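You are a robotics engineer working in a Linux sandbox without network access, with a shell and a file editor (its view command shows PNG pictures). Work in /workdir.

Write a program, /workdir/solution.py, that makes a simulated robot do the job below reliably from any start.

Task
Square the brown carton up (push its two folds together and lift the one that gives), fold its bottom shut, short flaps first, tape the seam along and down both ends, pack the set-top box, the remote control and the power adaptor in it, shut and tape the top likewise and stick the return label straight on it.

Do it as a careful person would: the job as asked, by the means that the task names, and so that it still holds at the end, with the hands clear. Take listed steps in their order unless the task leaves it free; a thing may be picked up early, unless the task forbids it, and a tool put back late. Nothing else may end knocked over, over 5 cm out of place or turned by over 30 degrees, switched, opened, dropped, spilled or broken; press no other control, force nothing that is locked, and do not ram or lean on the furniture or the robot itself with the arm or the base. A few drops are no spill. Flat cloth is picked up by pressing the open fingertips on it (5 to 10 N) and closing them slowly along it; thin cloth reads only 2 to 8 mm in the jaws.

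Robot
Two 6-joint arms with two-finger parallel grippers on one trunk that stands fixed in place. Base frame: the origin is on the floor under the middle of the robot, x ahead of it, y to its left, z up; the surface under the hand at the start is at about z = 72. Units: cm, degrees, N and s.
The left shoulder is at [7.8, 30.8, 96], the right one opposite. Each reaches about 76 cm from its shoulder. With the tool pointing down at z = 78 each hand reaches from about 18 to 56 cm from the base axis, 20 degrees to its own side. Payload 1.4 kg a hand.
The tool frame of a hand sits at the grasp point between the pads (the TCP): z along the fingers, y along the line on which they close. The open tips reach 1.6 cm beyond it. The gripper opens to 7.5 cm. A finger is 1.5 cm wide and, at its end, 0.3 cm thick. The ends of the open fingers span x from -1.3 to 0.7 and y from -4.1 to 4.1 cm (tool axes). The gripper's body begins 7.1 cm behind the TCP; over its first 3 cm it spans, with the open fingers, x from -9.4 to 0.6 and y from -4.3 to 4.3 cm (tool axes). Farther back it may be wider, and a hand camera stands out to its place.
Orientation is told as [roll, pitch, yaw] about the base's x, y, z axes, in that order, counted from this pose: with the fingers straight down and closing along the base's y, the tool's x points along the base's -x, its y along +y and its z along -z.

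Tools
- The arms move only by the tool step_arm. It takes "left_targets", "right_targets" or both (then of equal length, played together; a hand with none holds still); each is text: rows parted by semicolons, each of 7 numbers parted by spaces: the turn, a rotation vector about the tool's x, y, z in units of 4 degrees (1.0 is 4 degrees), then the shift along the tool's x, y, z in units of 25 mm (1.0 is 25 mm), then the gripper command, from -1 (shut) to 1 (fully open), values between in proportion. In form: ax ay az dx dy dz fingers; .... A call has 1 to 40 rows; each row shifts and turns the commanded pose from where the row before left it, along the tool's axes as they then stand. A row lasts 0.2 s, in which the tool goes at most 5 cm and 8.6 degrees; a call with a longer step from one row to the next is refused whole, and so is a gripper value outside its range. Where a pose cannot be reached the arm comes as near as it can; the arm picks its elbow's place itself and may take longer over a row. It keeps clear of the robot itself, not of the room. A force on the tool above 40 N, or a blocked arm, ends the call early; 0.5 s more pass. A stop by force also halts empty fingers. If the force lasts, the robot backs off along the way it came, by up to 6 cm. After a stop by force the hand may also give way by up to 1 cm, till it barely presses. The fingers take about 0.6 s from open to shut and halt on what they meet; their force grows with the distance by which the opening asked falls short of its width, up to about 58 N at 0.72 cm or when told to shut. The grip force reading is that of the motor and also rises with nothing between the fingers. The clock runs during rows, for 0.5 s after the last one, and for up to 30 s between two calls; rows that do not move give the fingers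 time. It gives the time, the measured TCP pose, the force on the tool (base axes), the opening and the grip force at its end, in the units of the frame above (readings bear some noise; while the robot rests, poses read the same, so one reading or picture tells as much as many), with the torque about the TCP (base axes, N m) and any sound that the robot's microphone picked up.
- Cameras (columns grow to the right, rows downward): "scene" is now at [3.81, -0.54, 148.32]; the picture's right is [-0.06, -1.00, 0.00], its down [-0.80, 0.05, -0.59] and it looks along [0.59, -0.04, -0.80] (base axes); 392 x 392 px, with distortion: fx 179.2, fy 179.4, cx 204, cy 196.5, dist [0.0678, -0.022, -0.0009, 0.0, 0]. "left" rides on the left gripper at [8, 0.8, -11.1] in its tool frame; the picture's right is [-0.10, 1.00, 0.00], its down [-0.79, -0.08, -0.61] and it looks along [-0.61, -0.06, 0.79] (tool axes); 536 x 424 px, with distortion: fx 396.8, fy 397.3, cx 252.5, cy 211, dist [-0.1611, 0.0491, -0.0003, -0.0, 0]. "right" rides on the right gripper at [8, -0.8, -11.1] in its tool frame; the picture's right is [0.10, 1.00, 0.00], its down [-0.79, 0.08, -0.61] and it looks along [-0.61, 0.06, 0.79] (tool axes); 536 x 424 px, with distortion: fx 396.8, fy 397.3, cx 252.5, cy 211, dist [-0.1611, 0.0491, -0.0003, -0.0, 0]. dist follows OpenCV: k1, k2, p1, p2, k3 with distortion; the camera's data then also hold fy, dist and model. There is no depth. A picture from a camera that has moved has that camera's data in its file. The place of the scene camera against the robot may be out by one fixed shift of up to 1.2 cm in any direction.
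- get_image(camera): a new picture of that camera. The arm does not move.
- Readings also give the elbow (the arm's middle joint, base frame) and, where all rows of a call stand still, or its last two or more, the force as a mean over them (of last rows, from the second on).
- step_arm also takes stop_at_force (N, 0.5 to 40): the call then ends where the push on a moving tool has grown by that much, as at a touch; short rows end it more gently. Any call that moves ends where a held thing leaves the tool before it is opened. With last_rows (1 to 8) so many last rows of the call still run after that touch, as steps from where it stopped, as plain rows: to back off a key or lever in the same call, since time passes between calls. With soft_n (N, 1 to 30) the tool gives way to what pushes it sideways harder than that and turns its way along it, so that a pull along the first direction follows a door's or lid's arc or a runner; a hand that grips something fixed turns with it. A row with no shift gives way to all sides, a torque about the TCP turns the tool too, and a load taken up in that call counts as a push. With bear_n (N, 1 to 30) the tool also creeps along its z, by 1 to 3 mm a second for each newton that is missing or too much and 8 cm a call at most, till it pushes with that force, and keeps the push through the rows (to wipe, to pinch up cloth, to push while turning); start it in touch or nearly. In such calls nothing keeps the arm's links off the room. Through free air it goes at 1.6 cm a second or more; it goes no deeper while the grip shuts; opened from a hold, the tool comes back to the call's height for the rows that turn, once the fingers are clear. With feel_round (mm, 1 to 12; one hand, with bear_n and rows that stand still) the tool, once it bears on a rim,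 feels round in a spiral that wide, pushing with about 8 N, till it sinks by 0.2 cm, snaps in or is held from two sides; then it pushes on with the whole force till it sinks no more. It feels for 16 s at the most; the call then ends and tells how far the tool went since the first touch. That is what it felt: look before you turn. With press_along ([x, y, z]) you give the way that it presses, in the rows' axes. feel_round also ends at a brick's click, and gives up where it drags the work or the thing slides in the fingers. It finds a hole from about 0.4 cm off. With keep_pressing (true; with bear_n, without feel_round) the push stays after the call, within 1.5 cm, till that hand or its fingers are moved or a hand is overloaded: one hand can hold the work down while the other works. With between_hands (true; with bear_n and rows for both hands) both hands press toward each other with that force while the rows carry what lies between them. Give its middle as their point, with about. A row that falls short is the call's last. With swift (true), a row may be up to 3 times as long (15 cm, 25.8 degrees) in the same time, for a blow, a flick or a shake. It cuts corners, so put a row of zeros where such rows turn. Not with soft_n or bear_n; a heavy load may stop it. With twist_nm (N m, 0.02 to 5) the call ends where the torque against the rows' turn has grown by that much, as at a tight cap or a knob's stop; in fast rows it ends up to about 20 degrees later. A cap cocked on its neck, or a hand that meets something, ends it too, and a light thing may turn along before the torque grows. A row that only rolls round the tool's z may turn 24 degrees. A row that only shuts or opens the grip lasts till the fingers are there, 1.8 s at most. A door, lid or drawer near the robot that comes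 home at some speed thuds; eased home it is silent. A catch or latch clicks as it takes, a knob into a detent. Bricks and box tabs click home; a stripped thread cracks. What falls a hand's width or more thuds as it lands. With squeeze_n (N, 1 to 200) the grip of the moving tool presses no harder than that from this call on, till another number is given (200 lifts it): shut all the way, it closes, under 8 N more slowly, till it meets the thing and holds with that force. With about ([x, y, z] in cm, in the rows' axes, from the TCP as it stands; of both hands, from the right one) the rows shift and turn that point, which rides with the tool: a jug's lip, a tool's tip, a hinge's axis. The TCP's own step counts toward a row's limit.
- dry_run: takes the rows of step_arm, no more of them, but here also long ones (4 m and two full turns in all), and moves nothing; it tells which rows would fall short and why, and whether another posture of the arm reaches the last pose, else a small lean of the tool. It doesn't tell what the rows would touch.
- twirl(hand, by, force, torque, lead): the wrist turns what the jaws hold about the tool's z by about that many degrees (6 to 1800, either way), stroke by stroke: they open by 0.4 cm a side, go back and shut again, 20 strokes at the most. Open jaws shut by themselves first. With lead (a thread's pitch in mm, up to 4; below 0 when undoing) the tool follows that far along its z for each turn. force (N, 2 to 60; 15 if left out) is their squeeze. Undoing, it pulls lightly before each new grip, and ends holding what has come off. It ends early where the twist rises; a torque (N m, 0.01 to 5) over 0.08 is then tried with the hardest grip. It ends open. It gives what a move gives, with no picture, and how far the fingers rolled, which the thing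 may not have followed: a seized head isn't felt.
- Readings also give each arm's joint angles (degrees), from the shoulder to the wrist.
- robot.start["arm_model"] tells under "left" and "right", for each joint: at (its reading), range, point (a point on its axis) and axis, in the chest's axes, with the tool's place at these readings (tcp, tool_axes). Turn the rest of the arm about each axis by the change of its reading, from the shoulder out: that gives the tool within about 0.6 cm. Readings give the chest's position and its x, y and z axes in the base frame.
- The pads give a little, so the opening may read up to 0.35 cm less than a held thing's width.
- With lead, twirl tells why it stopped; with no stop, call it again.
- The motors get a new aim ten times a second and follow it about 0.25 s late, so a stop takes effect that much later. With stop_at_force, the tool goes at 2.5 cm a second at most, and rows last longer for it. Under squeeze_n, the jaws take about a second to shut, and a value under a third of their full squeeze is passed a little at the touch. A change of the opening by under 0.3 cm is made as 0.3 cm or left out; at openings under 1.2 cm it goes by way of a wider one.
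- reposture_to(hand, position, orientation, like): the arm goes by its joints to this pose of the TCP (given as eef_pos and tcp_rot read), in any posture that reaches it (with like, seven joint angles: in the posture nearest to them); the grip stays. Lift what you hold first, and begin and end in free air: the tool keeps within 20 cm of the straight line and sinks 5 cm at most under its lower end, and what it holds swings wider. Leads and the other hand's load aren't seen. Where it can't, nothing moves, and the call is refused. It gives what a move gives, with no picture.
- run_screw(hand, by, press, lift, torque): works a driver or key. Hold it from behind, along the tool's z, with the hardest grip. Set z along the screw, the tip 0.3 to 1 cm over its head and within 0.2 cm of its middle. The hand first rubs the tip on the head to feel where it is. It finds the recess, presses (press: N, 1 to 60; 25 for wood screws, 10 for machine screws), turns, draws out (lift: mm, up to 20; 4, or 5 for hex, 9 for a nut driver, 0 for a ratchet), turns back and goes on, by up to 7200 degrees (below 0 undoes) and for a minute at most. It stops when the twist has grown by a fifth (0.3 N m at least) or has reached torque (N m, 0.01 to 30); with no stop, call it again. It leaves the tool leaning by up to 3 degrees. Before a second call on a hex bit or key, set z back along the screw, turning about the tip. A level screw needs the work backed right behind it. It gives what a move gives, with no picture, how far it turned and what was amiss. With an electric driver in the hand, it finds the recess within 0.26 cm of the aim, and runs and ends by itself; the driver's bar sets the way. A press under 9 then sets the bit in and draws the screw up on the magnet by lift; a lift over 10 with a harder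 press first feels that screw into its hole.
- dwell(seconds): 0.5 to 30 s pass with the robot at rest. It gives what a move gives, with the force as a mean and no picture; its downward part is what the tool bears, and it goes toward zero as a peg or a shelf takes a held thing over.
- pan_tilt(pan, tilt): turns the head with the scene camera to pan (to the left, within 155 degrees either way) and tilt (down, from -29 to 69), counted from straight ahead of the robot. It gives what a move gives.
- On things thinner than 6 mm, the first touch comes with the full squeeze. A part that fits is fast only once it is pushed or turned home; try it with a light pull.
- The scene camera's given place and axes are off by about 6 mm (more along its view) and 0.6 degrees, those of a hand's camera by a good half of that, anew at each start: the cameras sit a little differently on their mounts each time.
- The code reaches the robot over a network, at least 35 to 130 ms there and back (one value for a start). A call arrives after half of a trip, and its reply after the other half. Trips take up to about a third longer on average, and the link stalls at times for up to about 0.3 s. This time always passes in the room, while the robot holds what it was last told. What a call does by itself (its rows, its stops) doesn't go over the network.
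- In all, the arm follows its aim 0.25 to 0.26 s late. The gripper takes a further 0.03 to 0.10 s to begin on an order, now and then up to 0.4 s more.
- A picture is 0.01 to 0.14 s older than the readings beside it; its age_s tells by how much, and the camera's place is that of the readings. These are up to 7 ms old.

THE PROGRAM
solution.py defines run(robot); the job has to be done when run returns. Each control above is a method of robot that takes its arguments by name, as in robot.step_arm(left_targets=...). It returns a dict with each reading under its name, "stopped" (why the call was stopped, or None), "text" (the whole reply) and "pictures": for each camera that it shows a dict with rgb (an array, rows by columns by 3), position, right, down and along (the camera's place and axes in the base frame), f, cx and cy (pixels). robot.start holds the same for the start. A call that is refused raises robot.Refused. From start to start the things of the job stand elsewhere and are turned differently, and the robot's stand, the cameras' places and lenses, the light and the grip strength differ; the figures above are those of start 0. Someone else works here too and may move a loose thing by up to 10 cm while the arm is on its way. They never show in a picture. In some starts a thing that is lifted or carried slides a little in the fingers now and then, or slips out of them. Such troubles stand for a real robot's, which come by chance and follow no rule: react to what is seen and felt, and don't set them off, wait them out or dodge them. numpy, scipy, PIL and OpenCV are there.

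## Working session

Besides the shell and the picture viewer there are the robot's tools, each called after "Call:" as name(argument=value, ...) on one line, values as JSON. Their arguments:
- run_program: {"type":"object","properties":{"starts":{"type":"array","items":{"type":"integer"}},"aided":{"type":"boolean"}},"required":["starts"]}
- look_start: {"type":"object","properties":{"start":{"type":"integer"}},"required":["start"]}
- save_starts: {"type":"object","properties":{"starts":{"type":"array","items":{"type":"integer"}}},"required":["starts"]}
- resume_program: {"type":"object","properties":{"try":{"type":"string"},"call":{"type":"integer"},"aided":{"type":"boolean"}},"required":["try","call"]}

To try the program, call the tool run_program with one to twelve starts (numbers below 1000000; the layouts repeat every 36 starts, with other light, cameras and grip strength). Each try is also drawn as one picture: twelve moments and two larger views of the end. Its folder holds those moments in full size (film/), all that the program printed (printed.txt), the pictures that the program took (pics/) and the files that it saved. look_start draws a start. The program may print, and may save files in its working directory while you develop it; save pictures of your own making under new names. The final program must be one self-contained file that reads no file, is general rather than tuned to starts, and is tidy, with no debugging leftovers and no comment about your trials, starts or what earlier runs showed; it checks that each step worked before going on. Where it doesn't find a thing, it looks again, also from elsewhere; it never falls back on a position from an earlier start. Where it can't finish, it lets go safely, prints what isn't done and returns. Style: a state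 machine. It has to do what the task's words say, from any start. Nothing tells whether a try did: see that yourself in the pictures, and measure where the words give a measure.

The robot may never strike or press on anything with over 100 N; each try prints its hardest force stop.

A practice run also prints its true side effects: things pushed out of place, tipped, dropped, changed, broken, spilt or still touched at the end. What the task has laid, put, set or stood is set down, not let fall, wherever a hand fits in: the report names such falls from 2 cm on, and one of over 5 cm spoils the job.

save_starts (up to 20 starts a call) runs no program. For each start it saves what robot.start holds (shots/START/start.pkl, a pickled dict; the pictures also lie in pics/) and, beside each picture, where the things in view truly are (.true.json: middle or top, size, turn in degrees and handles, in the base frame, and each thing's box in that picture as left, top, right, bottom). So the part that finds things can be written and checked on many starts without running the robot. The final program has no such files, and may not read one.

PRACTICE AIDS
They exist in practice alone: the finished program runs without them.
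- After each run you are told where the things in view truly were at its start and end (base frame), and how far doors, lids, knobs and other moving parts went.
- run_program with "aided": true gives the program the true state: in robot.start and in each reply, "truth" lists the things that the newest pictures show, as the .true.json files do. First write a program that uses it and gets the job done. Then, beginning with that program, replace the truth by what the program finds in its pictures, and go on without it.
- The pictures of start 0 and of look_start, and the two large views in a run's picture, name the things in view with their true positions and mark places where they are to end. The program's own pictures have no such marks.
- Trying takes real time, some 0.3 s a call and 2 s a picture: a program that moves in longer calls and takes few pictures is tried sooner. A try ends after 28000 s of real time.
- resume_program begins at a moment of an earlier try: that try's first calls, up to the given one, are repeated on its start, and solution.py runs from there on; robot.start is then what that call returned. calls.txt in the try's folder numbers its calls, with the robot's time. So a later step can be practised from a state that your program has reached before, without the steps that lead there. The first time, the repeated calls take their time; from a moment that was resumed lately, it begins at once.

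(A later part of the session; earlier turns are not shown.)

```bash
cd /workdir; ls; cat mk.sh; wc -l src/*.py ex/*.py; cat src/core.py src/cam.py
```

```text
clr.py
crop.py
ex
g1.py
id.py
kin0.py
last.sh
lay.py
mk.sh
mont.py
off.py
pics
r1.py
r2.py
runs
s1.py
s2.py
s3.py
shots
solution.py
src
start0
summ.py
t_ik.py
tipcrop.py
v
#!/bin/bash
# mk.sh ex/file.py [run:mark]
cat src/core.py src/cam.py src/arms.py src/body.py src/dev.py ex/lib.py $1 > solution.py
if [ -n "$2" ]; then f=$(ls runs/${2%%:*}_*/mark_${2##*:}.pkl); echo "RESUME = '$(base64 -w0 $f)'" >> solution.py; python -c "import pickle;print('$f', 'call', pickle.load(open('$f','rb'))['calls'])"; fi
  153 src/arms.py
   81 src/body.py
   38 src/cam.py
  101 src/core.py
   85 src/dev.py
    7 ex/e1.py
   10 ex/e2.py
   21 ex/e3.py
   20 ex/e4.py
   33 ex/e5.py
   17 ex/e6.py
    5 ex/e7.py
    3 ex/e8.py
    4 ex/e9.py
    8 ex/g1.py
   17 ex/g2.py
    9 ex/g3.py
   13 ex/l1.py
  212 ex/lib.py
   11 ex/t1.py
   11 ex/t2.py
   17 ex/t3.py
    9 ex/t4.py
    3 ex/t5.py
  888 total
import math
import numpy as np
import cv2
from scipy.spatial.transform import Rotation as Rot

X, Y, Z = np.eye(3)
DOWN = np.diag([-1.0, 1.0, -1.0])
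SIDE = {"left": 1.0, "right": -1.0}
LIMITS = np.array([[-148, 173], [-88, 118], [2, 175], [-88, 88], [2, 178], [-118, 118]], float)


def vec(*a):
    return np.array(a, float)


def unit(v):
    v = np.asarray(v, float)
    return v / (np.linalg.norm(v) + 1e-12)


def norm(v):
    return float(np.linalg.norm(v))


def turn(axis, deg):
    return Rot.from_rotvec(unit(axis) * math.radians(deg)).as_matrix()


def rotvec(R):
    return np.degrees(Rot.from_matrix(R).as_rotvec())


def from_rotvec(v):
    return Rot.from_rotvec(np.radians(v)).as_matrix()


def from_rpy(rpy):
    return Rot.from_euler("xyz", rpy, degrees=True).as_matrix() @ DOWN


def to_rpy(R):
    return Rot.from_matrix(R @ DOWN).as_euler("xyz", degrees=True)


def axes(z, x):
    """Tool frame with the fingers along z and the camera side towards x."""
    z = unit(z)
    x = unit(np.asarray(x, float) - np.dot(x, z) * z)
    return np.column_stack([x, np.cross(z, x), z])


def wrap(a, period=360.0):
    return (a + period / 2) % period - period / 2


MIRROR = np.diag([1.0, -1.0, 1.0])
TOOL_ZERO = np.array([[1.0, 0, 0], [0, 0, 1], [0, -1, 0]])
FOREARM = math.hypot(6.0, 24.5)
FOREARM_BEND = math.degrees(math.atan2(6.0, 24.5))


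def solve_arm(hand, p, R):
    """Joint angles of a pose and their least margin to a limit in degrees (below 0: out of reach)."""
    if hand == "left":
        p, R = MIRROR @ p, MIRROR @ R @ MIRROR
    w = p - 16.63 * R[:, 2] - 4.4 * R[:, 0] - vec(6, -30, 96)
    q1 = math.atan2(w[1], w[0])
    c, s = math.cos(q1), math.sin(q1)
    M = np.array([[c, s, 0], [-s, c, 0], [0, 0, 1]]) @ R @ TOOL_ZERO.T
    q6 = math.acos(max(-1.0, min(1.0, M[1, 1])))
    pitch = math.atan2(M[0, 1], M[2, 1])
    q7 = math.atan2(M[1, 0], -M[1, 2])
    r = math.hypot(w[0], w[1]) - 2.0 - 7.4 * math.sin(pitch)
    h = w[2] - 7.4 * math.cos(pitch)
    d = math.hypot(r, h)
    cosine = (d * d - 26.4 ** 2 - FOREARM ** 2) / (2 * 26.4 * FOREARM)
    bend = math.acos(max(-1.0, min(1.0, cosine)))
    q2 = math.atan2(r, h) - math.atan2(FOREARM * math.sin(bend), 26.4 + FOREARM * math.cos(bend))
    q4 = math.degrees(bend) + FOREARM_BEND
    q2 = math.degrees(q2)
    q = vec(math.degrees(q1), q2, q4, wrap(math.degrees(pitch) - q2 - q4), math.degrees(q6), math.degrees(q7))
    margin = min(np.min(q - LIMITS[:, 0]), np.min(LIMITS[:, 1] - q), 6.0 * (26.4 + FOREARM - d))
    return q, float(margin)


def arm_pose(hand, q):
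    """Pose of the TCP at these joint angles."""
    q1, q2, q4, q5, q6, q7 = q
    pitch = q2 + q4 + q5
    w = (2.0 * X + turn(Y, q2) @ vec(0, 0, 26.4) + turn(Y, q2 + q4) @ vec(-6, 0, 24.5)
         + turn(Y, pitch) @ vec(0, 0, 7.4))
    R = turn(Z, q1) @ turn(Y, pitch) @ turn(X, q6) @ turn(Y, q7) @ TOOL_ZERO
    p = vec(6, -30, 96) + turn(Z, q1) @ w + 16.63 * R[:, 2] + 4.4 * R[:, 0]
    return (MIRROR @ p, MIRROR @ R @ MIRROR) if hand == "left" else (p, R)


def jacobian(hand, q):
    """Shift (cm) and turn (degrees) of the TCP for each degree of each joint."""
    p, R = arm_pose(hand, q)
    moved = [arm_pose(hand, q + 0.01 * e) for e in np.eye(6)]
    return np.array([np.r_[p2 - p, rotvec(R2 @ R.T)] for p2, R2 in moved]).T / 0.01


class View:
    """A picture with its camera."""

    def __init__(self, pic):
        self.rgb = np.asarray(pic["rgb"])
        self.at = np.asarray(pic["position"], float)
        u, _, vt = np.linalg.svd(np.column_stack([pic["right"], pic["down"], pic["along"]]))
        self.R = u @ vt
        self.K = np.array([[pic["f"], 0, pic["cx"]], [0, pic.get("fy", pic["f"]), pic["cy"]], [0, 0, 1.0]])
        self.dist = np.asarray(pic.get("dist", np.zeros(5)), float)

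    def project(self, pts):
        c = (np.asarray(pts, float) - self.at) @ self.R
        depth = np.maximum(c[..., 2], 1e-3)
        x, y = np.clip(c[..., 0] / depth, -1.6, 1.6), np.clip(c[..., 1] / depth, -1.6, 1.6)
        k1, k2, p1, p2 = self.dist[:4]
        r2 = x * x + y * y
        g = 1 + k1 * r2 + k2 * r2 * r2
        u = x * g + 2 * p1 * x * y + p2 * (r2 + 2 * x * x)
        v = y * g + p1 * (r2 + 2 * y * y) + 2 * p2 * x * y
        return np.stack([self.K[0, 0] * u + self.K[0, 2], self.K[1, 1] * v + self.K[1, 2]], -1)

    def rays(self, px):
        n = cv2.undistortPoints(np.asarray(px, float).reshape(-1, 1, 2), self.K, self.dist).reshape(-1, 2)
        d = np.c_[n, np.ones(len(n))] @ self.R.T
        return d / np.linalg.norm(d, axis=1, keepdims=True)

    def on_level(self, px, z):
        d = self.rays(px)
        return self.at + d * ((z - self.at[2]) / d[:, 2:3])

    def plane(self, origin, u, v, size, step, image=None):
        """The picture laid onto a plane: pixel (row, col) lies at origin + step * (col * u + row * v)."""
        rows, cols = np.mgrid[0:int(size[1] / step), 0:int(size[0] / step)]
        px = self.project(origin + step * (cols[..., None] * u + rows[..., None] * v)).astype(np.float32)
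        return cv2.remap(self.rgb if image is None else image, px[..., 0], px[..., 1], cv2.INTER_LINEAR)
```

```bash
cd /workdir; cat src/arms.py src/body.py src/dev.py
```

```text
TIP = vec(-0.3, 0, 1.6)
STIFFNESS = vec(78, 78, 78, 10, 10, 10)
FRICTION_LAG = vec(0.25, 0.7, 0.5, 0.45, 0.45, 0.4)
SAFE_LOW, SAFE_HIGH = LIMITS[:, 0] + vec(1, 1, 16, 0.7, 3, 1), LIMITS[:, 1] - vec(1, 1, 1, 0.7, 3, 1)


class Trouble(Exception):
    """A step did not come out as it should."""


class Aim:
    """A pose for the TCP, the opening of the jaws (cm) and the push (N) to give at a point of the tool."""

    def __init__(self, p, R, gap=None, push=(0, 0, 0), at=TIP):
        self.p, self.R, self.gap = np.asarray(p, float), R, gap
        self.push, self.at = np.asarray(push, float), np.asarray(at, float)

    @property
    def tip(self):
        return self.p + self.R @ TIP

    def but(self, shift=(0, 0, 0), gap=None, push=None):
        return Aim(self.p + shift, self.R, self.gap if gap is None else gap,
                   self.push if push is None else push, self.at)

    def towards(self, other, s):
        R = self.R @ from_rotvec(s * rotvec(self.R.T @ other.R))
        p = (1 - s) * (self.p + self.R @ other.at) + s * (other.p + other.R @ other.at) - R @ other.at
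        return Aim(p, R, other.gap, (1 - s) * self.push + s * other.push, other.at)


def tip_at(point, R, gap=None, push=(0, 0, 0)):
    return Aim(np.asarray(point, float) - R @ TIP, R, gap, push)


def margin(hand, aim):
    return solve_arm(hand, aim.p, aim.R)[1]


class Arms:
    """Moves the two soft arms: leads the joints' friction and bends the command to give a wanted push."""

    def __init__(self, robot):
        self.robot, self.reply = robot, robot.start
        self.sent, self.aim, self.lead, self.trim, self.last_q, self.gap = {}, {}, {}, {}, {}, {}
        self.load = {}
        for hand in SIDE:
            self.gap[hand] = min(7.5, self.opening(hand))
            self.trim[hand] = np.zeros(6)
            self.resync(hand)

    def now(self, hand):
        return Aim(self.reply[hand + "_eef_pos"], from_rpy(self.reply[hand + "_tcp_rot"]))

    def opening(self, hand):
        return float(self.reply[hand + "_opening"])

    def force(self, hand):
        return vec(*self.reply[hand + "_force"])

    def resync(self, hand):
        here = self.now(hand)
        self.sent[hand], self.aim[hand] = (here.p, here.R), here
        self.last_q[hand] = solve_arm(hand, here.p, here.R)[0]
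        self.lead[hand] = np.zeros(6)

    def command(self, hand, aim):
        q = np.clip(solve_arm(hand, aim.p, aim.R)[0], SAFE_LOW, SAFE_HIGH)
        self.lead[hand] = np.clip(self.lead[hand] + 2.0 * (q - self.last_q[hand]), -FRICTION_LAG, FRICTION_LAG)
        self.last_q[hand] = q
        bend = 0.0
        if aim.push.any() or hand in self.load:
            weight, middle = self.load.get(hand, (0.0, TIP))
            torque = np.cross(aim.R @ aim.at, aim.push) + np.cross(aim.R @ middle, weight * Z)
            wrench = 0.01 * np.r_[np.degrees(aim.push + weight * Z), torque]
            bend = np.degrees(jacobian(hand, q).T @ wrench / STIFFNESS)
        return arm_pose(hand, np.clip(q + self.lead[hand] + self.trim[hand] + bend, SAFE_LOW, SAFE_HIGH))

    def play(self, steps, **options):
        """Runs equally long lists of aims; False if the robot stopped early."""
        rows = {hand: [] for hand in steps}
        for aims in zip(*steps.values()):
            goal = {hand: self.command(hand, aim) for hand, aim in zip(steps, aims)}
            parts = max(math.ceil(max(norm(p - self.sent[hand][0]) / 4.8,
                                      norm(rotvec(self.sent[hand][1].T @ R)) / 8.3, 0.1))
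                        for hand, (p, R) in goal.items())
            for hand, aim in zip(steps, aims):
                (p0, R0), (p, R) = self.sent[hand], goal[hand]
                if aim.gap is not None:
                    self.gap[hand] = aim.gap
                spin = rotvec(R0.T @ R) / parts
                for k in range(parts):
                    shift = (R0 @ from_rotvec(spin * k)).T @ (p - p0) / parts
                    rows[hand].append(" ".join("%.5f" % v for v in (*spin / 4, *shift / 2.5, self.gap[hand] / 3.75 - 1)))
                self.sent[hand], self.aim[hand] = (p, R), aim
        for first in range(0, len(next(iter(rows.values()))), 40):
            targets = {hand + "_targets": "; ".join(r[first:first + 40]) for hand, r in rows.items()}
            self.reply = self.robot.step_arm(**targets, **options)
            if self.reply["stopped"] or "out of reach" in self.reply["text"]:
                for hand in steps:
                    self.resync(hand)
                return False
        return True

    def move(self, left=None, right=None, speed=3.0, spin=7.0, hold=0, **options):
        """Straight moves through one or more aims for each hand; speed and spin are for one row."""
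        ways = {h: w if isinstance(w, list) else [w] for h, w in (("left", left), ("right", right)) if w is not None}
        steps = {hand: [] for hand in ways}
        before = {hand: self.aim[hand] for hand in ways}
        for aims in zip(*ways.values()):
            count = max(math.ceil(max(norm(aim.p - before[hand].p) / speed,
                                      norm(rotvec(before[hand].R.T @ aim.R)) / spin,
                                      norm(aim.push - before[hand].push) / 3.0, 0.1))
                        for hand, aim in zip(ways, aims))
            for hand, aim in zip(ways, aims):
                steps[hand] += [before[hand].towards(aim, k / count) for k in range(1, count + 1)]
                before[hand] = aim
        return self.play({hand: s + s[-1:] * hold for hand, s in steps.items()}, **options)

    def swing(self, left=None, right=None, speed=4.0):
        """A move by the joints, through free air."""
        ends = {h: (solve_arm(h, self.aim[h].p, self.aim[h].R)[0], solve_arm(h, a.p, a.R)[0], a)
                for h, a in (("left", left), ("right", right)) if a is not None}
        count = 1
        for hand, (q0, q1, _) in ends.items():
            poses = [arm_pose(hand, q0 + (q1 - q0) * k / 10) for k in range(11)]
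            for (p0, R0), (p1, R1) in zip(poses, poses[1:]):
                count = max(count, math.ceil(10 * max(norm(p1 - p0), norm(rotvec(R0.T @ R1)) / 1.9) / speed))
        return self.play({hand: [Aim(*arm_pose(hand, q0 + (q1 - q0) * k / count), aim.gap, aim.push * k / count, aim.at)
                                 for k in range(1, count + 1)] for hand, (q0, q1, aim) in ends.items()})

    def settle(self, *hands, tolerance=0.2, tries=3):
        """Corrects what is left between the aims and the measured poses, in free air."""
        for _ in range(tries):
            off = [h for h in hands if norm(self.now(h).tip - self.aim[h].tip) > tolerance]
            if not off:
                return
            for hand in off:
                here = self.now(hand)
                error = np.clip(self.last_q[hand] - solve_arm(hand, here.p, here.R)[0], -3, 3)
                wanted = np.where(np.abs(error) > 0.12, np.sign(error) * FRICTION_LAG, self.lead[hand])
                turned = np.abs(wanted - self.lead[hand]) > FRICTION_LAG
                self.trim[hand] = np.clip(self.trim[hand] + np.where(turned, 0.6, 0.9) * error, -4, 4)
                self.lead[hand] = np.where(turned, 0.6 * wanted, self.lead[hand])
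            self.play({hand: [self.aim[hand]] for hand in off})

    def grip(self, hand, gap, **options):
        return self.play({hand: [self.aim[hand].but(gap=gap)] * 4}, **options)

    def view(self, camera):
        return View(self.robot.get_image(camera=camera)["pictures"][camera])


def block_points(low, high, step=1.5):
    """Points on the faces of a block."""
    grid = np.stack(np.meshgrid(*[np.linspace(a, b, max(2, round((b - a) / step) + 1)) for a, b in zip(low, high)]), -1)
    grid = grid.reshape(-1, 3)
    return grid[(np.isclose(grid, low) | np.isclose(grid, high)).any(1)]


def finger_points():
    depth = np.arange(0, 7.4, 1.2)
    back, thick = np.interp(depth, (0, 5.5, 7.3), (-1.2, -4.5, -9)), np.interp(depth, (0, 2, 7), (0.3, 0.7, 3))
    return np.array([(x, y, 1.6 - d) for d, b, t in zip(depth, back, thick)
                     for x in np.linspace(b, 0.7, round((0.7 - b) / 2) + 1) for y in (0, t)])


FINGER = finger_points()
HAND_BODY = np.r_[block_points((-9.4, -5, -10), (0.6, 5, -7.1), 2.5), block_points((-8, -3.3, -20), (-0.8, 3.3, -11), 3),
                  block_points((6.7, -2, -12.6), (9.5, 2, -9.8), 2), np.linspace((0, 0, -16), (7, 0, -12), 5)]


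def hand_points(aim, skip=0.0):
    """Outline of a hand in the base frame, without the last centimetres of its fingers."""
    finger = FINGER[FINGER[:, 2] <= 1.6 - skip] + (aim.gap or 0.0) / 2 * Y
    return aim.p + np.r_[finger, finger * (1, -1, 1), HAND_BODY] @ aim.R.T


class Block:
    """A thing's place, axes and size."""

    def __init__(self, centre, R, size):
        self.centre, self.R, self.size = np.asarray(centre, float), R, np.asarray(size, float)

    def distance(self, points):
        d = np.abs((points - self.centre) @ self.R) - self.size / 2
        return np.linalg.norm(np.maximum(d, 0), axis=-1) + np.minimum(d.max(-1), 0)


def clearance(points, blocks):
    return min((float(block.distance(points).min()) for block in blocks), default=99.0)


def apart(a, b):
    return float(np.linalg.norm(hand_points(a)[:, None] - hand_points(b), axis=-1).min())


def postures(hand, point, tilts=range(0, 76, 8), rolls=(0, 45, -45, 90, -90)):
    """Tool frames for a hand at a point: every lean of the fingers, with a few rolls about them."""
    back = unit((vec(6, 30 * SIDE[hand], 0) - point) * (1, 1, 0))
    natural = axes(-Z, back)
    for tilt in tilts:
        for way in np.arange(0, 360, max(12, 500 / (tilt + 1))):
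            lean = turn(np.cross(Z, turn(Z, way) @ back), tilt)
            for roll in rolls:
                yield lean @ natural @ turn(Z, roll)


def room(hand, aim, blocks, touched=()):
    """What a pose has to spare, in cm: from the joints' limits, from things, and from what its fingertips touch."""
    spare = min(margin(hand, aim) / 6, 2.5)
    if spare > 0:
        spare = min(spare, clearance(hand_points(aim), blocks) - 0.5)
    if spare > -1 and touched:
        points = hand_points(aim, 2.0)
        depth = np.linalg.norm(points - aim.tip, axis=1)
        spare = min(spare, *(np.min(block.distance(points) * 8 / np.minimum(depth, 8)) for block in touched))
    return spare


def best_of(options, scores):
    """The option whose worst score is highest; scores(option) yields them one by one."""
    best, top = None, -np.inf
    for option in options:
        worst = np.inf
        for score in scores(option):
            worst = min(worst, score)
            if worst <= top:
                break
        if worst > top:
            best, top = option, worst
    return best, top
import pickle
np.set_printoptions(precision=2, suppress=True, linewidth=200)
CAM_AT = {"left": vec(8, 0.8, -11.1), "right": vec(8, -0.8, -11.1)}
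CAM_AX = {"left": np.array([[-0.0977, 0.9952, 0.0], [-0.7887, -0.0774, -0.61], [-0.607, -0.0596, 0.7925]]).T,
          "right": np.array([[0.0977, 0.9952, 0.0], [-0.7887, 0.0774, -0.61], [-0.607, 0.0596, 0.7925]]).T}
def f1(v): return ' '.join('%.1f' % x for x in np.ravel(v))
import base64
class Count:
    def __init__(s, robot, n=0): s._r, s.n, s.start = robot, n, robot.start
    def __getattr__(s, k):
        f = getattr(s._r, k)
        def g(*a, **kw):
            s.n += 1
            return f(*a, **kw)
        return g
class Plain(pickle.Pickler):
    def reducer_override(s, o):
        if type(o).__module__ == Aim.__module__ and not isinstance(o, type) and hasattr(o, '__dict__') and not callable(o): return dict, ({'__cls': type(o).__name__, '__d': o.__dict__},)
        return NotImplemented
def revive(o):
    if isinstance(o, dict):
        if '__cls' in o:
            x = object.__new__(globals()[o['__cls']]); x.__dict__.update(revive(o['__d'])); return x
        return {k: revive(v) for k, v in o.items()}
    if isinstance(o, (list, tuple)): return type(o)(revive(v) for v in o)
    return o
RESUME = None
class Dev(Arms):
    log = []
    def __init__(s, robot):
        Arms.__init__(s, Count(robot)); s.mem = {}; s.stage = None
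        if RESUME:
            st = revive(pickle.loads(base64.b64decode(RESUME))); s.robot.n = st.pop('calls'); s.__dict__.update(st)
    def mark(s, name):
        st = {k: v for k, v in s.__dict__.items() if k not in ('robot',)}; st['calls'] = s.robot.n; st['stage'] = name
        st['reply'] = {k: v for k, v in s.reply.items() if k != 'pictures'}
        with open('mark_%s.pkl' % name, 'wb') as f: Plain(f).dump(st)
        print('MARK', name, s.robot.n)
    def play(s, steps, **o):
        ok = Arms.play(s, steps, **o)
        if not ok: print('STOP', s.reply['stopped'], [l for l in s.reply['text'].split('\n') if 'out of reach' in l])
        if 'heard' in s.reply['text']: print(*[l for l in s.reply['text'].split('\n') if 'heard' in l], end=' ')
        for h in steps:
            n = s.now(h); s.log.append((h, solve_arm(h, *s.sent[h])[0], solve_arm(h, n.p, n.R)[0], s.reply[h + '_force'], s.reply[h + '_ft_torque']))
        return ok
    def save(s): pickle.dump(s.log, open('log.pkl', 'wb'))
    def show(s, *hs):
        for h in hs or SIDE:
            n, a = s.now(h), s.aim[h]
            print('t%.0f %s tip[%s] e[%s] r[%s] F[%s] o%.2f m%.0f' % (s.reply['t'], h[0].upper(), f1(n.tip), f1(n.tip - a.tip), f1(rotvec(n.R @ a.R.T)), f1(s.force(h)), s.opening(h), margin(h, a)))
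    def look(s, h, at, target, cost=0.3, gap=None):
        at = np.asarray(at, float); al = unit(np.asarray(target, float) - at); best = None
        for roll in range(-90, 91, 10):
            rt = unit(np.cross(Z, al)) if abs(al[2]) < 0.999 else Y
            C = turn(al, roll) @ np.column_stack([rt, np.cross(al, rt), al])
            R = C @ CAM_AX[h].T; p = at - R @ CAM_AT[h]
            m = min(solve_arm(h, p, R)[1], 15) - abs(roll) * cost
            if best is None or m > best[0]: best = (m, p, R)
        if solve_arm(h, best[1], best[2])[1] < 1: print('look unreachable', at)
        return Aim(best[1], best[2], gap)
    def T(s, cam=None):
        r = s.robot.get_image(camera=cam) if cam else s.reply
        return {t['name']: t for t in r.get('truth', [])}
    def carton(s, cam=None):
        T = s.T(cam); o = '   C '
        if 'brown carton' in T: t = T['brown carton']; o += 'c%s y%s t%s ' % (t['centre'], t['yaw'], t['tilt'])
        elif 'brown carton inside' in T: o += 'in%s ' % T['brown carton inside']['top']
        for n, t in sorted(T.items()):
            if 'now' in t: o += ''.join(w[0] if w != 'back' else 'k' for w in n.split()[2:4]) + '=%.0f ' % t['now']
        print(o); return T
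def frame(T):
    """true centre and axes (u along, v toward the top flaps, w toward the back wall)"""
    g = lambda n: T.get('brown carton ' + n if n else 'brown carton')
    u = next(vec(*g(n)['axis']) * s for n, s in (('back bottom flap', 1), ('front bottom flap', -1), ('back top flap', -1), ('front top flap', 1)) if g(n))
    v = next(-vec(*g(n)['axis']) for n in ('left wall', 'back wall', 'right wall') if g(n))
    u = unit(u); v = unit(v - (v @ u) * u); w = np.cross(u, v)
    cs = [vec(*g(n)['centre']) + o for n, o in (('left wall', 10.85 * u), ('right wall', -10.85 * u)) if g(n)] or [vec(*g(n)['centre']) + o for n, o in (('back wall', -7.6 * w), ('', 7.6 * w)) if g(n)]
    return np.mean(cs, 0), u, v, w
def state(d, cam=None, tag=''):
    T = d.T(cam); o = ''
    for n, t in sorted(T.items()):
        if 'now' in t and 'carton' in n and 'back wall' not in n and 'right wall' not in n: o += ''.join(w[0] if w != 'back' else 'k' for w in n.split()[2:4]) + '=%.0f ' % t['now']
    try: c, u, v, w = frame(T); o = 'c[%s] yaw%.0f ut%.0f tip%.0f ' % (f1(c), math.degrees(math.atan2(u[1], u[0])), math.degrees(math.asin(u[2])), math.degrees(math.atan2(-v[2], w[2]))) + o
    except Exception: pass
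    print('  ', tag, o); return T
```

```bash
cd /workdir; cat ex/lib.py
```

```text
def lw(d):
    T = d.T(); t = T['brown carton left wall']['now'] if 'brown carton left wall' in T else 180 - T['brown carton back wall']['now']
    return t, T['brown carton']['tilt'] if 'brown carton' in T else -1
def square(d):
    T = d.T('scene'); c = vec(*T['brown carton left wall']['centre']); yaw = T['brown carton inside']['yaw']; u = turn(Z, yaw) @ X
    c = c + 3.5 * u; c[2] = 72.0
    R = lambda t: turn(Z, yaw + 90) @ turn(X, t) @ DOWN
    up = [tip_at(c - 12.6 * u + 4 * Z, R(-30), 0), tip_at(c + 28.5 * u + 4 * Z, R(-20), 0)]
    d.move([up[0].but(3 * Z), up[0]], [up[1].but(3 * Z), up[1]])
    d.move(up[0].but(-4 * Z, push=-2 * Z), up[1].but(-4 * Z, push=-1 * Z), speed=1)
    zl = d.now('left').tip[2] - 72; zr = d.now('right').tip[2] - 72
    f = lambda h: f1(np.r_[(d.now(h).tip - c) @ u, d.now(h).tip[2], to_rpy(d.now(h).R)[0], d.force(h) @ u, d.force(h)[2]])
    def aims(F, th, s=0, tl=30, lift=0, tr=-20, dn=0):
        a = math.radians(th); C = vec(11 + 15 * math.cos(a), 15 * math.sin(a)); dd = unit(C + vec(11, 0))
        return (tip_at(c + (s - 11.3) * u + (zl + lift) * Z, R(-tl), push=F * dd[0] * u + (F * dd[1] if lift else -3) * Z),
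                tip_at(c + (s + C[0] + 0.5) * u + (zr + C[1] - 0.5 + lift) * Z, R(tr), push=-F * (dd[0] * u + dd[1] * Z) - dn * Z))
    def go(*a, **k):
        d.move(*aims(*a, **k), speed=1.0, hold=1)
        if a[1] > 10: print(a, 'L', f('left'), '| R', f('right'), lw(d))
    go(3, 2)
    for F in (14, 18, 20, 22):
        go(F, 8)
        if lw(d)[0] > 3 or d.reply['stopped']: break
    for a in ((14, 20), (12, 35, 0, 30, 0.8), (9, 50, 3, 30, 0.8), (7, 70, 7, 35, 0.8), (6, 90, 11, 45, 0.8), (6, 100, 12, 50, 0.6), (6, 112, 12, 52, 0.3)): go(*a)
    r = aims(0, 114, 12, dn=7)[1]
    d.move(right=r, speed=1); print(f('right'), lw(d))
    d.move([d.aim['left'].but(-2 * u + 0.7 * Z, push=(0, 0, 0)), d.aim['left'].but(-9 * u + 3 * Z, push=(0, 0, 0))], speed=1.5); print(f('right'), lw(d))
    for th, tr in ((122, -15), (130, -10), (137, -8)):
        d.move(right=aims(0, th, 12, tr=tr, dn=6)[1], speed=1); print(th, f('right'), lw(d))
    d.robot.dwell(seconds=15); print(f('right'), lw(d))
    d.move(right=[aims(0, th, 12, tr=-8)[1].but(o * unit(u + Z)) for th, o in ((130, 0), (118, 0.3), (105, 1), (92, 2), (80, 3))], speed=1.5)
    state(d, 'scene')
def tipup(d, near, height, far, tall, to):
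    """clamp at (near of centre, height); pivot 'far' beyond the centre"""
    T = d.T('scene'); c, u, v, w = frame(T); u = unit(u * (1, 1, 0)); v = np.cross(Z, u); B = np.column_stack([v, -u, Z])
    def hands(mid, p, half, F=0, dn=0):
        return [tip_at(mid - s * half * u, B @ turn(Y, -p) @ turn(X, -s * 40) @ DOWN, 0, push=s * F * u - dn * Z) for s in (1, -1)]
    g = vec(c[0], c[1], 72 + height) - near * v; piv = vec(c[0], c[1], 72) + far * v
    d.swing(*hands(g + 8 * Z, 40, 16)); d.move(*hands(g, 40, 13))
    d.move(*hands(g, 40, 11.2, 5), speed=0.7, hold=2); state(d)
    for a in (15, 30, 45, 60, 70, 80, 90):
        p = piv + turn(u, -a) @ (g - piv) + to * min(1, a / 60) - 0.4 * (a > 50) * Z
        d.move(*hands(p, 40 - 40 * a / 90, 11.2, 5), speed=1.5); state(d, tag=a)
    d.move(*hands(p, 0, 11.2, 0), speed=1)
    d.move(*hands(p, 0, 14, 0), speed=1); d.show(); state(d, 'scene')
def standing(d):
    T = d.T('scene'); c, u, v, w = frame(T); u = unit(u * (1, 1, 0)); u = u if u[1] < 0 else -u; f = np.cross(Z, u)
    return c, u, f, np.column_stack([f, -u, Z])
def shortflaps(d, hold=20):
    c, u, f, B = standing(d); top = c + 4.8 * Z
    def hands(a, r=5.3, off=0.5, F=0):
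        a = math.radians(a); o = []
        for s in (1, -1):
            out = -s * u; e = math.cos(a) * Z - math.sin(a) * out; n = math.cos(a) * out + math.sin(a) * Z
            o.append(tip_at(top + 11.0 * out - 1.0 * f + r * e + off * n, B @ turn(Y, -12) @ turn(X, -s * 22) @ DOWN, 0, push=-F * n))
        return o
    def tell(a):
        o = ''
        for h, s in (('left', 1), ('right', -1)):
            t = d.now(h).tip - top; x = 11 + s * (t @ u); b = math.atan2(x, t[2]); n = -math.cos(b) * s * u + math.sin(b) * Z
            o += ' r%.1f a%.0f F%.1f' % (math.hypot(x, t[2]), math.degrees(b), d.force(h) @ n)
        state(d, tag=str(a) + o)
    d.move(*hands(0, off=3))
    for a, F in ((0, 0), (5, 2), (12, 4), (25, 5), (45, 5), (70, 5), (90, 5), (110, 5), (125, 5), (135, 5)):
        d.move(*hands(a, F=F), speed=1); tell(a)
    d.robot.dwell(seconds=hold); d.view('left'); d.view('right')
    d.move(*[[h.but(0 * Z), h.but(4 * Z), h.but(10 * Z)] for h in hands(130)], speed=1); state(d, 'scene')
def longflaps(d, hold=20):
    c, u, f, B = standing(d); top = c + 4.8 * Z
    def hands(a, r=6.0, off=0.5, F=0):
        o = []; k = min(1, a / 80); a = math.radians(a)
        for s, R in ((1, B @ turn(Y, -55 + 30 * k) @ turn(X, -20) @ DOWN), (-1, B @ turn(Y, -15) @ turn(X, 20) @ DOWN)):
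            out = -s * f; e = math.cos(a) * Z - math.sin(a) * out; n = math.cos(a) * out + math.sin(a) * Z
            o.append(tip_at(top + 7.6 * out - s * 3.5 * u + r * e + (off + 0.7 * (1 - k)) * n, R, 0, push=-F * n))
        return o
    def tell(a):
        o = ''
        for h, s in (('left', 1), ('right', -1)):
            t = d.now(h).tip - top; x = 7.6 + s * (t @ f); b = math.atan2(x, t[2]); n = -math.cos(b) * s * f + math.sin(b) * Z
            o += ' r%.1f a%.0f F%.1f m%.0f' % (math.hypot(x, t[2]), math.degrees(b), d.force(h) @ n, margin(h, d.aim[h]))
        state(d, tag=str(a) + o)
    h = hands(0, off=2)
    d.move([h[0].but(-8 * u + 4 * Z), h[0].but(-8 * u), h[0]], [h[1].but(10 * u + 4 * Z), h[1].but(10 * u), h[1]])
    for a, F in ((0, 0), (5, 3), (12, 5), (25, 6), (45, 6), (70, 6), (90, 6), (100, 7), (115, 7)):
        d.move(*hands(a, F=F), speed=1); tell(a)
    d.robot.dwell(seconds=hold); d.view('left'); d.view('right'); d.view('scene')
    d.move(*[[h.but(0 * Z), h.but(4 * Z), h.but(10 * Z)] for h in hands(90)], speed=1); state(d, 'scene')
ROLLER = vec(14.15, -5.1, 0)
GRASP = axes(-Z + math.tan(math.radians(15)) * X, X); GUN_LOAD = (5.0, GRASP.T @ vec(6.5, 1.8, 0.3))
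def gun_grip(P, yaw, flip, ga=-5.0, dz=-0.3, gap=None):
    G = turn(Z, yaw)
    return Aim(vec(P[0], P[1], 74.9) + G @ vec(ga, -1.7, dz), G @ (GRASP if flip else DOWN), gap)
def gun_aim(p, t, th, push=(0, 0, 0), ga=-5.0, dz=-0.3):
    th = math.radians(th); a = -(Z * math.cos(th) + t * math.sin(th)); b = -(t * math.cos(th) - Z * math.sin(th))
    G = np.column_stack([a, b, np.cross(a, b)]); R = G @ GRASP; o = G @ (vec(ga, -1.7, dz) - ROLLER)
    return Aim(p + o, R, None, push, at=-R.T @ o)
def gunstate(d, cam=None, tag=''):
    T = d.T(cam); n = d.now('right'); a = d.aim['right']; r = n.p + n.R @ a.at; o = ''
    if 'blue tape gun' in T:
        g = T['blue tape gun']; o = 'inhand c[%s] h[%s]' % (f1(n.R.T @ (g['centre'] - n.p)), f1(n.R.T @ (g['handles'][0] - n.p)) if 'handles' in g else '')
    print(tag, 'rol[%s] e[%s] r[%s] F[%s] o%.2f m%.0f' % (f1(r), f1(r - a.p - a.R @ a.at), f1(rotvec(n.R @ a.R.T)), f1(d.force('right')), d.opening('right'), margin('right', a)), o, [t for k, t in T.items() if 'tape' in k and 'gun' not in k])
    return T
def park(d, to=(47, -52), yaw=50):
    g = d.T('scene')['blue tape gun']
    a = gun_grip(g['centre'], g['yaw'], 0, gap=6)
    d.swing(right=a.but(10 * Z)); d.settle('right'); d.move(right=a, speed=2); d.settle('right'); d.grip('right', 0); d.load['right'] = (5.0, vec(-6.5, 1.8, 0))
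    b = gun_grip(to, yaw, 0)
    d.move(right=[a.but(5 * Z, gap=0), b.but(5 * Z)], speed=2); d.move(right=b, speed=1); d.load.pop('right'); d.grip('right', 6); d.move(right=b.but(10 * Z))
def takegun(d):
    g = d.T('scene')['blue tape gun']
    a = gun_grip(g['centre'], g['yaw'], 1, gap=6); print('m', margin('right', a))
    d.swing(right=a.but(10 * Z)); d.settle('right'); d.move(right=a, speed=2); d.settle('right'); d.grip('right', 0); d.load['right'] = GUN_LOAD
    d.move(right=a.but(14 * Z, gap=0), speed=2); gunstate(d, 'scene')
def pose(d, cam='scene'):
    c, u, v, w = frame(d.T(cam)); t = unit(u * (1, 1, 0)); t = t if t[1] > 0 else -t
    return c, t, np.cross(t, Z)
def stylus(hand, points, out, tau, least=8):
    """fingers down, leaning towards 'out' by tau and towards the shoulder as far as the reach asks"""
    back = unit((vec(6, 30 * SIDE[hand], 0) - points[0]) * (1, 1, 0)); best = None
    for rho in range(0, 70, 4):
        z = unit(-Z - math.tan(math.radians(tau)) * out - math.tan(math.radians(rho)) * back)
        R = axes(z, back); m = min(margin(hand, tip_at(p, R)) for p in points)
        if best is None or m > best[0]: best = (m, R, rho)
        if m >= least: break
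    return best[1]
def carry(d, to, psi, z=86, top=94.5):
    c, t, n = pose(d); p0 = math.degrees(math.atan2(t[1], t[0])); c = vec(c[0], c[1], z); to = vec(*to, z); Rs = {}
    spots = [(c + s * (to - c), p0 + s * (psi - p0)) for s in (0, 0.25, 0.5, 0.75, 1)]
    def hand(h, R, k, half, F=0):
        c, p = spots[k]; o = SIDE[h] * turn(Z, p) @ X
        return tip_at(c + half * o, turn(Z, p - p0) @ R, 0, push=-F * o)
    for h in SIDE:
        Rs[h], sc = best_of(postures(h, c + 11 * SIDE[h] * t), lambda R: (room(h, hand(h, R, k, half).but(up * Z), [], [Block((*spots[k][0][:2], (72 + top) / 2), turn(Z, spots[k][1]), (22.2, 15.4, top - 72))]) - 0.01 * abs(R[:, 2] @ n * 30) for k, half, up in ((4, 11.6, 0), (0, 11.6, 0), (4, 15, 8), (0, 15, 8))))
        print(h, 'room %.1f' % sc, f1(to_rpy(Rs[h])))
    both = lambda *a: [hand(h, Rs[h], *a) for h in SIDE]
    d.swing(*[h.but(10 * Z) for h in both(0, 16)]); d.move(*both(0, 14)); d.settle('left', 'right')
    d.move(*both(0, 11.3, 4), speed=0.7, hold=2); state(d)
    d.move(*map(list, zip(*[both(k, 11.3, 4) for k in (1, 2, 3, 4)])), speed=1.5, spin=4); state(d)
    d.move(*map(list, zip(both(4, 11.3), both(4, 15), [h.but(10 * Z) for h in both(4, 16)])), speed=1.5)
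def flaphand(hinge, out, R, a, off=0.0, F=0, reach=1.8):
    lam = math.degrees(math.atan2(R[:, 2] @ out, -R[2, 2])); b = math.radians(max(a, lam)); a = math.radians(a)
    e = lambda a: math.cos(a) * Z - math.sin(a) * out
    m = math.cos(b) * out + math.sin(b) * Z
    thick = 0.25 + 0.8 * abs(R[:, 0] @ m) + 0.3 * abs(R[:, 1] @ m)
    return tip_at(hinge + 7.6 * e(a) - reach * e(b) + (off + thick) * m, R, 0, push=-F * m)
def longhands(c, t, a, off=0.0, F=0, rim=4.8):
    n = np.cross(t, Z); top = c + rim * Z
    RL = axes(lean(-n, 42, t, 42), t - n); RR = axes(lean(-n, 24, -t, 36), -n)
    return [flaphand(top - 7.6 * n + 0.5 * t, -n, RL, a, off, F), flaphand(top + 7.6 * n, n, RR, a, off, F)]
def lean(out, tau, back, rho):
    return unit(-Z - math.tan(math.radians(tau)) * out - math.tan(math.radians(rho)) * back)
def longflaps(d, hold=20):
    c, t, n = pose(d); top = c + 4.8 * Z
    def tell(a):
        o = ''
        for h, out in (('left', -n), ('right', n)):
            p = d.now(h).tip - top; x = 7.6 - p @ out; b = math.atan2(x, p[2]); m = math.cos(b) * out + math.sin(b) * Z
            o += ' r%.1f a%.0f F%.1f m%.0f' % (math.hypot(x, p[2]), math.degrees(b), d.force(h) @ m, margin(h, d.aim[h]))
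        state(d, tag=str(a) + o)
    h = longhands(c, t, 0, off=1.5)
    d.move([h[0].but(16 * t - 3 * n + 2 * Z), h[0].but(-3 * n + 2 * Z), h[0]], [h[1].but(-14 * t + 4 * Z), h[1].but(4 * Z), h[1]]); d.settle('left', 'right'); state(d, 'scene')
    for a, F in ((0, 0), (5, 3), (12, 5), (25, 6), (45, 6), (70, 6), (85, 7), (92, 7)):
        d.move(*longhands(c, t, a, F=F), speed=1); tell(a)
    d.view('left'); d.view('right'); d.view('scene'); d.mark('held')
    d.robot.dwell(seconds=hold); tell(100)
    d.move(*[[h.but(0 * Z), h.but(4 * Z), h.but(10 * Z)] for h in longhands(c, t, 90)], speed=1); state(d, 'scene')
def holdflaps(d, c, t, at=8.5, rim=5.0, F=15, pitch=42):
    R = axes(lean(t, pitch, t, 0), t); p = c + at * t + rim * Z
    d.swing(left=tip_at(p + 10 * Z + 5 * t, R, 5.5)); d.move(tip_at(p + 6 * Z, R, 5.5)); d.settle('left')
    for z, f, g in ((3.5, 2, 5.5), (2, 7, 5), (0.5, 12, 4.5), (0.3, F, 4.5)):
        d.move(tip_at(p + z * Z, R, g, push=-f * Z), speed=1); pass
    state(d, tag=f1(d.now('left').tip - p))
def roll(d, way, cam=None):
    c, t, n = d.mem['pose']
    for s, z, th, F in way:
        d.move(right=gun_aim(c + s * t + z * Z, t, th, push=F[0] * t + F[1] * Z), speed=0.7)
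        a = d.aim['right']; h = d.now('right'); r = h.p + h.R @ a.at - c
        state(d, tag='%s,%s: rol[%s] F[%s]' % (s, z, f1((r @ t, r @ n, r[2])), f1((d.force('right') @ t, d.force('right')[2]))))
    if cam: d.view(cam)
def things(d):
    T = d.T('scene'); d.mem.setdefault('things', {})
    for k in ('set-top box', 'remote control', 'power adaptor', 'label feeder', 'blue tape gun'):
        if k in T: d.mem['things'][k] = Block(T[k]['centre'], turn(Z, T[k]['yaw']), T[k]['size'])
    return list(d.mem['things'].values()) + [Block((50, -10, 62), np.eye(3), (200, 200, 20))]
def lead(d, spots, F=4, top=97):
    """clamp the end walls at the first spot (point, psi) and lead the carton through the others"""
    p0 = spots[0][1]; Rs = {}; B = things(d)
    def hand(h, R, k, half, F=0):
        c, p = spots[k]; o = SIDE[h] * turn(Z, p) @ X
        return tip_at(c + half * o, turn(Z, p - p0) @ R, 0, push=-F * o)
    slab = lambda k: [Block((*spots[k][0][:2], (72 + top) / 2), turn(Z, spots[k][1]), (22.2, 40, top - 72))]
    tests = [(k, 11.6, 0) for k in range(len(spots))] + [(k, 14, u) for k in (0, -1) for u in (0, 8)]
    for h in SIDE:
        Rs[h], sc = best_of(postures(h, spots[0][0] + 11 * SIDE[h] * turn(Z, p0) @ X), lambda R: (room(h, hand(h, R, k, half).but(up * Z), B, slab(k)) for k, half, up in tests))
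        print(h, 'room %.1f' % sc, f1(to_rpy(Rs[h])), end=' ')
    both = lambda *a: [hand(h, Rs[h], *a) for h in SIDE]
    d.swing(*[h.but(10 * Z) for h in both(0, 16)]); d.move(*both(0, 14)); d.settle('left', 'right')
    d.move(*both(0, 11.3, F), speed=0.7, hold=2); state(d)
    for k in range(1, len(spots)):
        d.move(*both(k, 11.3, F), speed=1.5, spin=4); state(d, tag='%d %s' % (k, ' | '.join(f1(d.now(h).tip - spots[k][0]) for h in SIDE)))
    d.move(*map(list, zip(both(-1, 11.3), both(-1, 14), [h.but(10 * Z) for h in both(-1, 16)])), speed=1.5); state(d, 'scene')
def tumble(d, near, height, far, beyond, to, psi, F=4):
    c, t, n = pose(d); p0 = math.degrees(math.atan2(t[1], t[0])); c = vec(c[0], c[1], 72); to = vec(*to, 72)
    spots = [(c - near * n + height * Z, p0)]; t = turn(Z, psi) @ X; n = np.cross(t, Z)
    if abs(psi - p0) > 8: spots.append((c - near * n + height * Z, psi))
    edge0, edge1 = c + far * n, to - beyond * n
    for a in (20, 40, 55, 70, 80, 92):
        spots.append((edge0 + min(1, a / 40) * (edge1 - edge0) + turn(t, a) @ (height * Z - (near + far) * n) - 0.3 * (a > 50) * Z, psi))
    lead(d, spots, F)
def putgun(d, at=(49, -50), yaw=42):
    a = gun_grip(at, yaw, 1)
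    d.swing(right=a.but(14 * Z)); d.settle('right'); d.move(right=a, speed=1.5); d.load.pop('right'); d.grip('right', 6); d.move(right=a.but(12 * Z))
```

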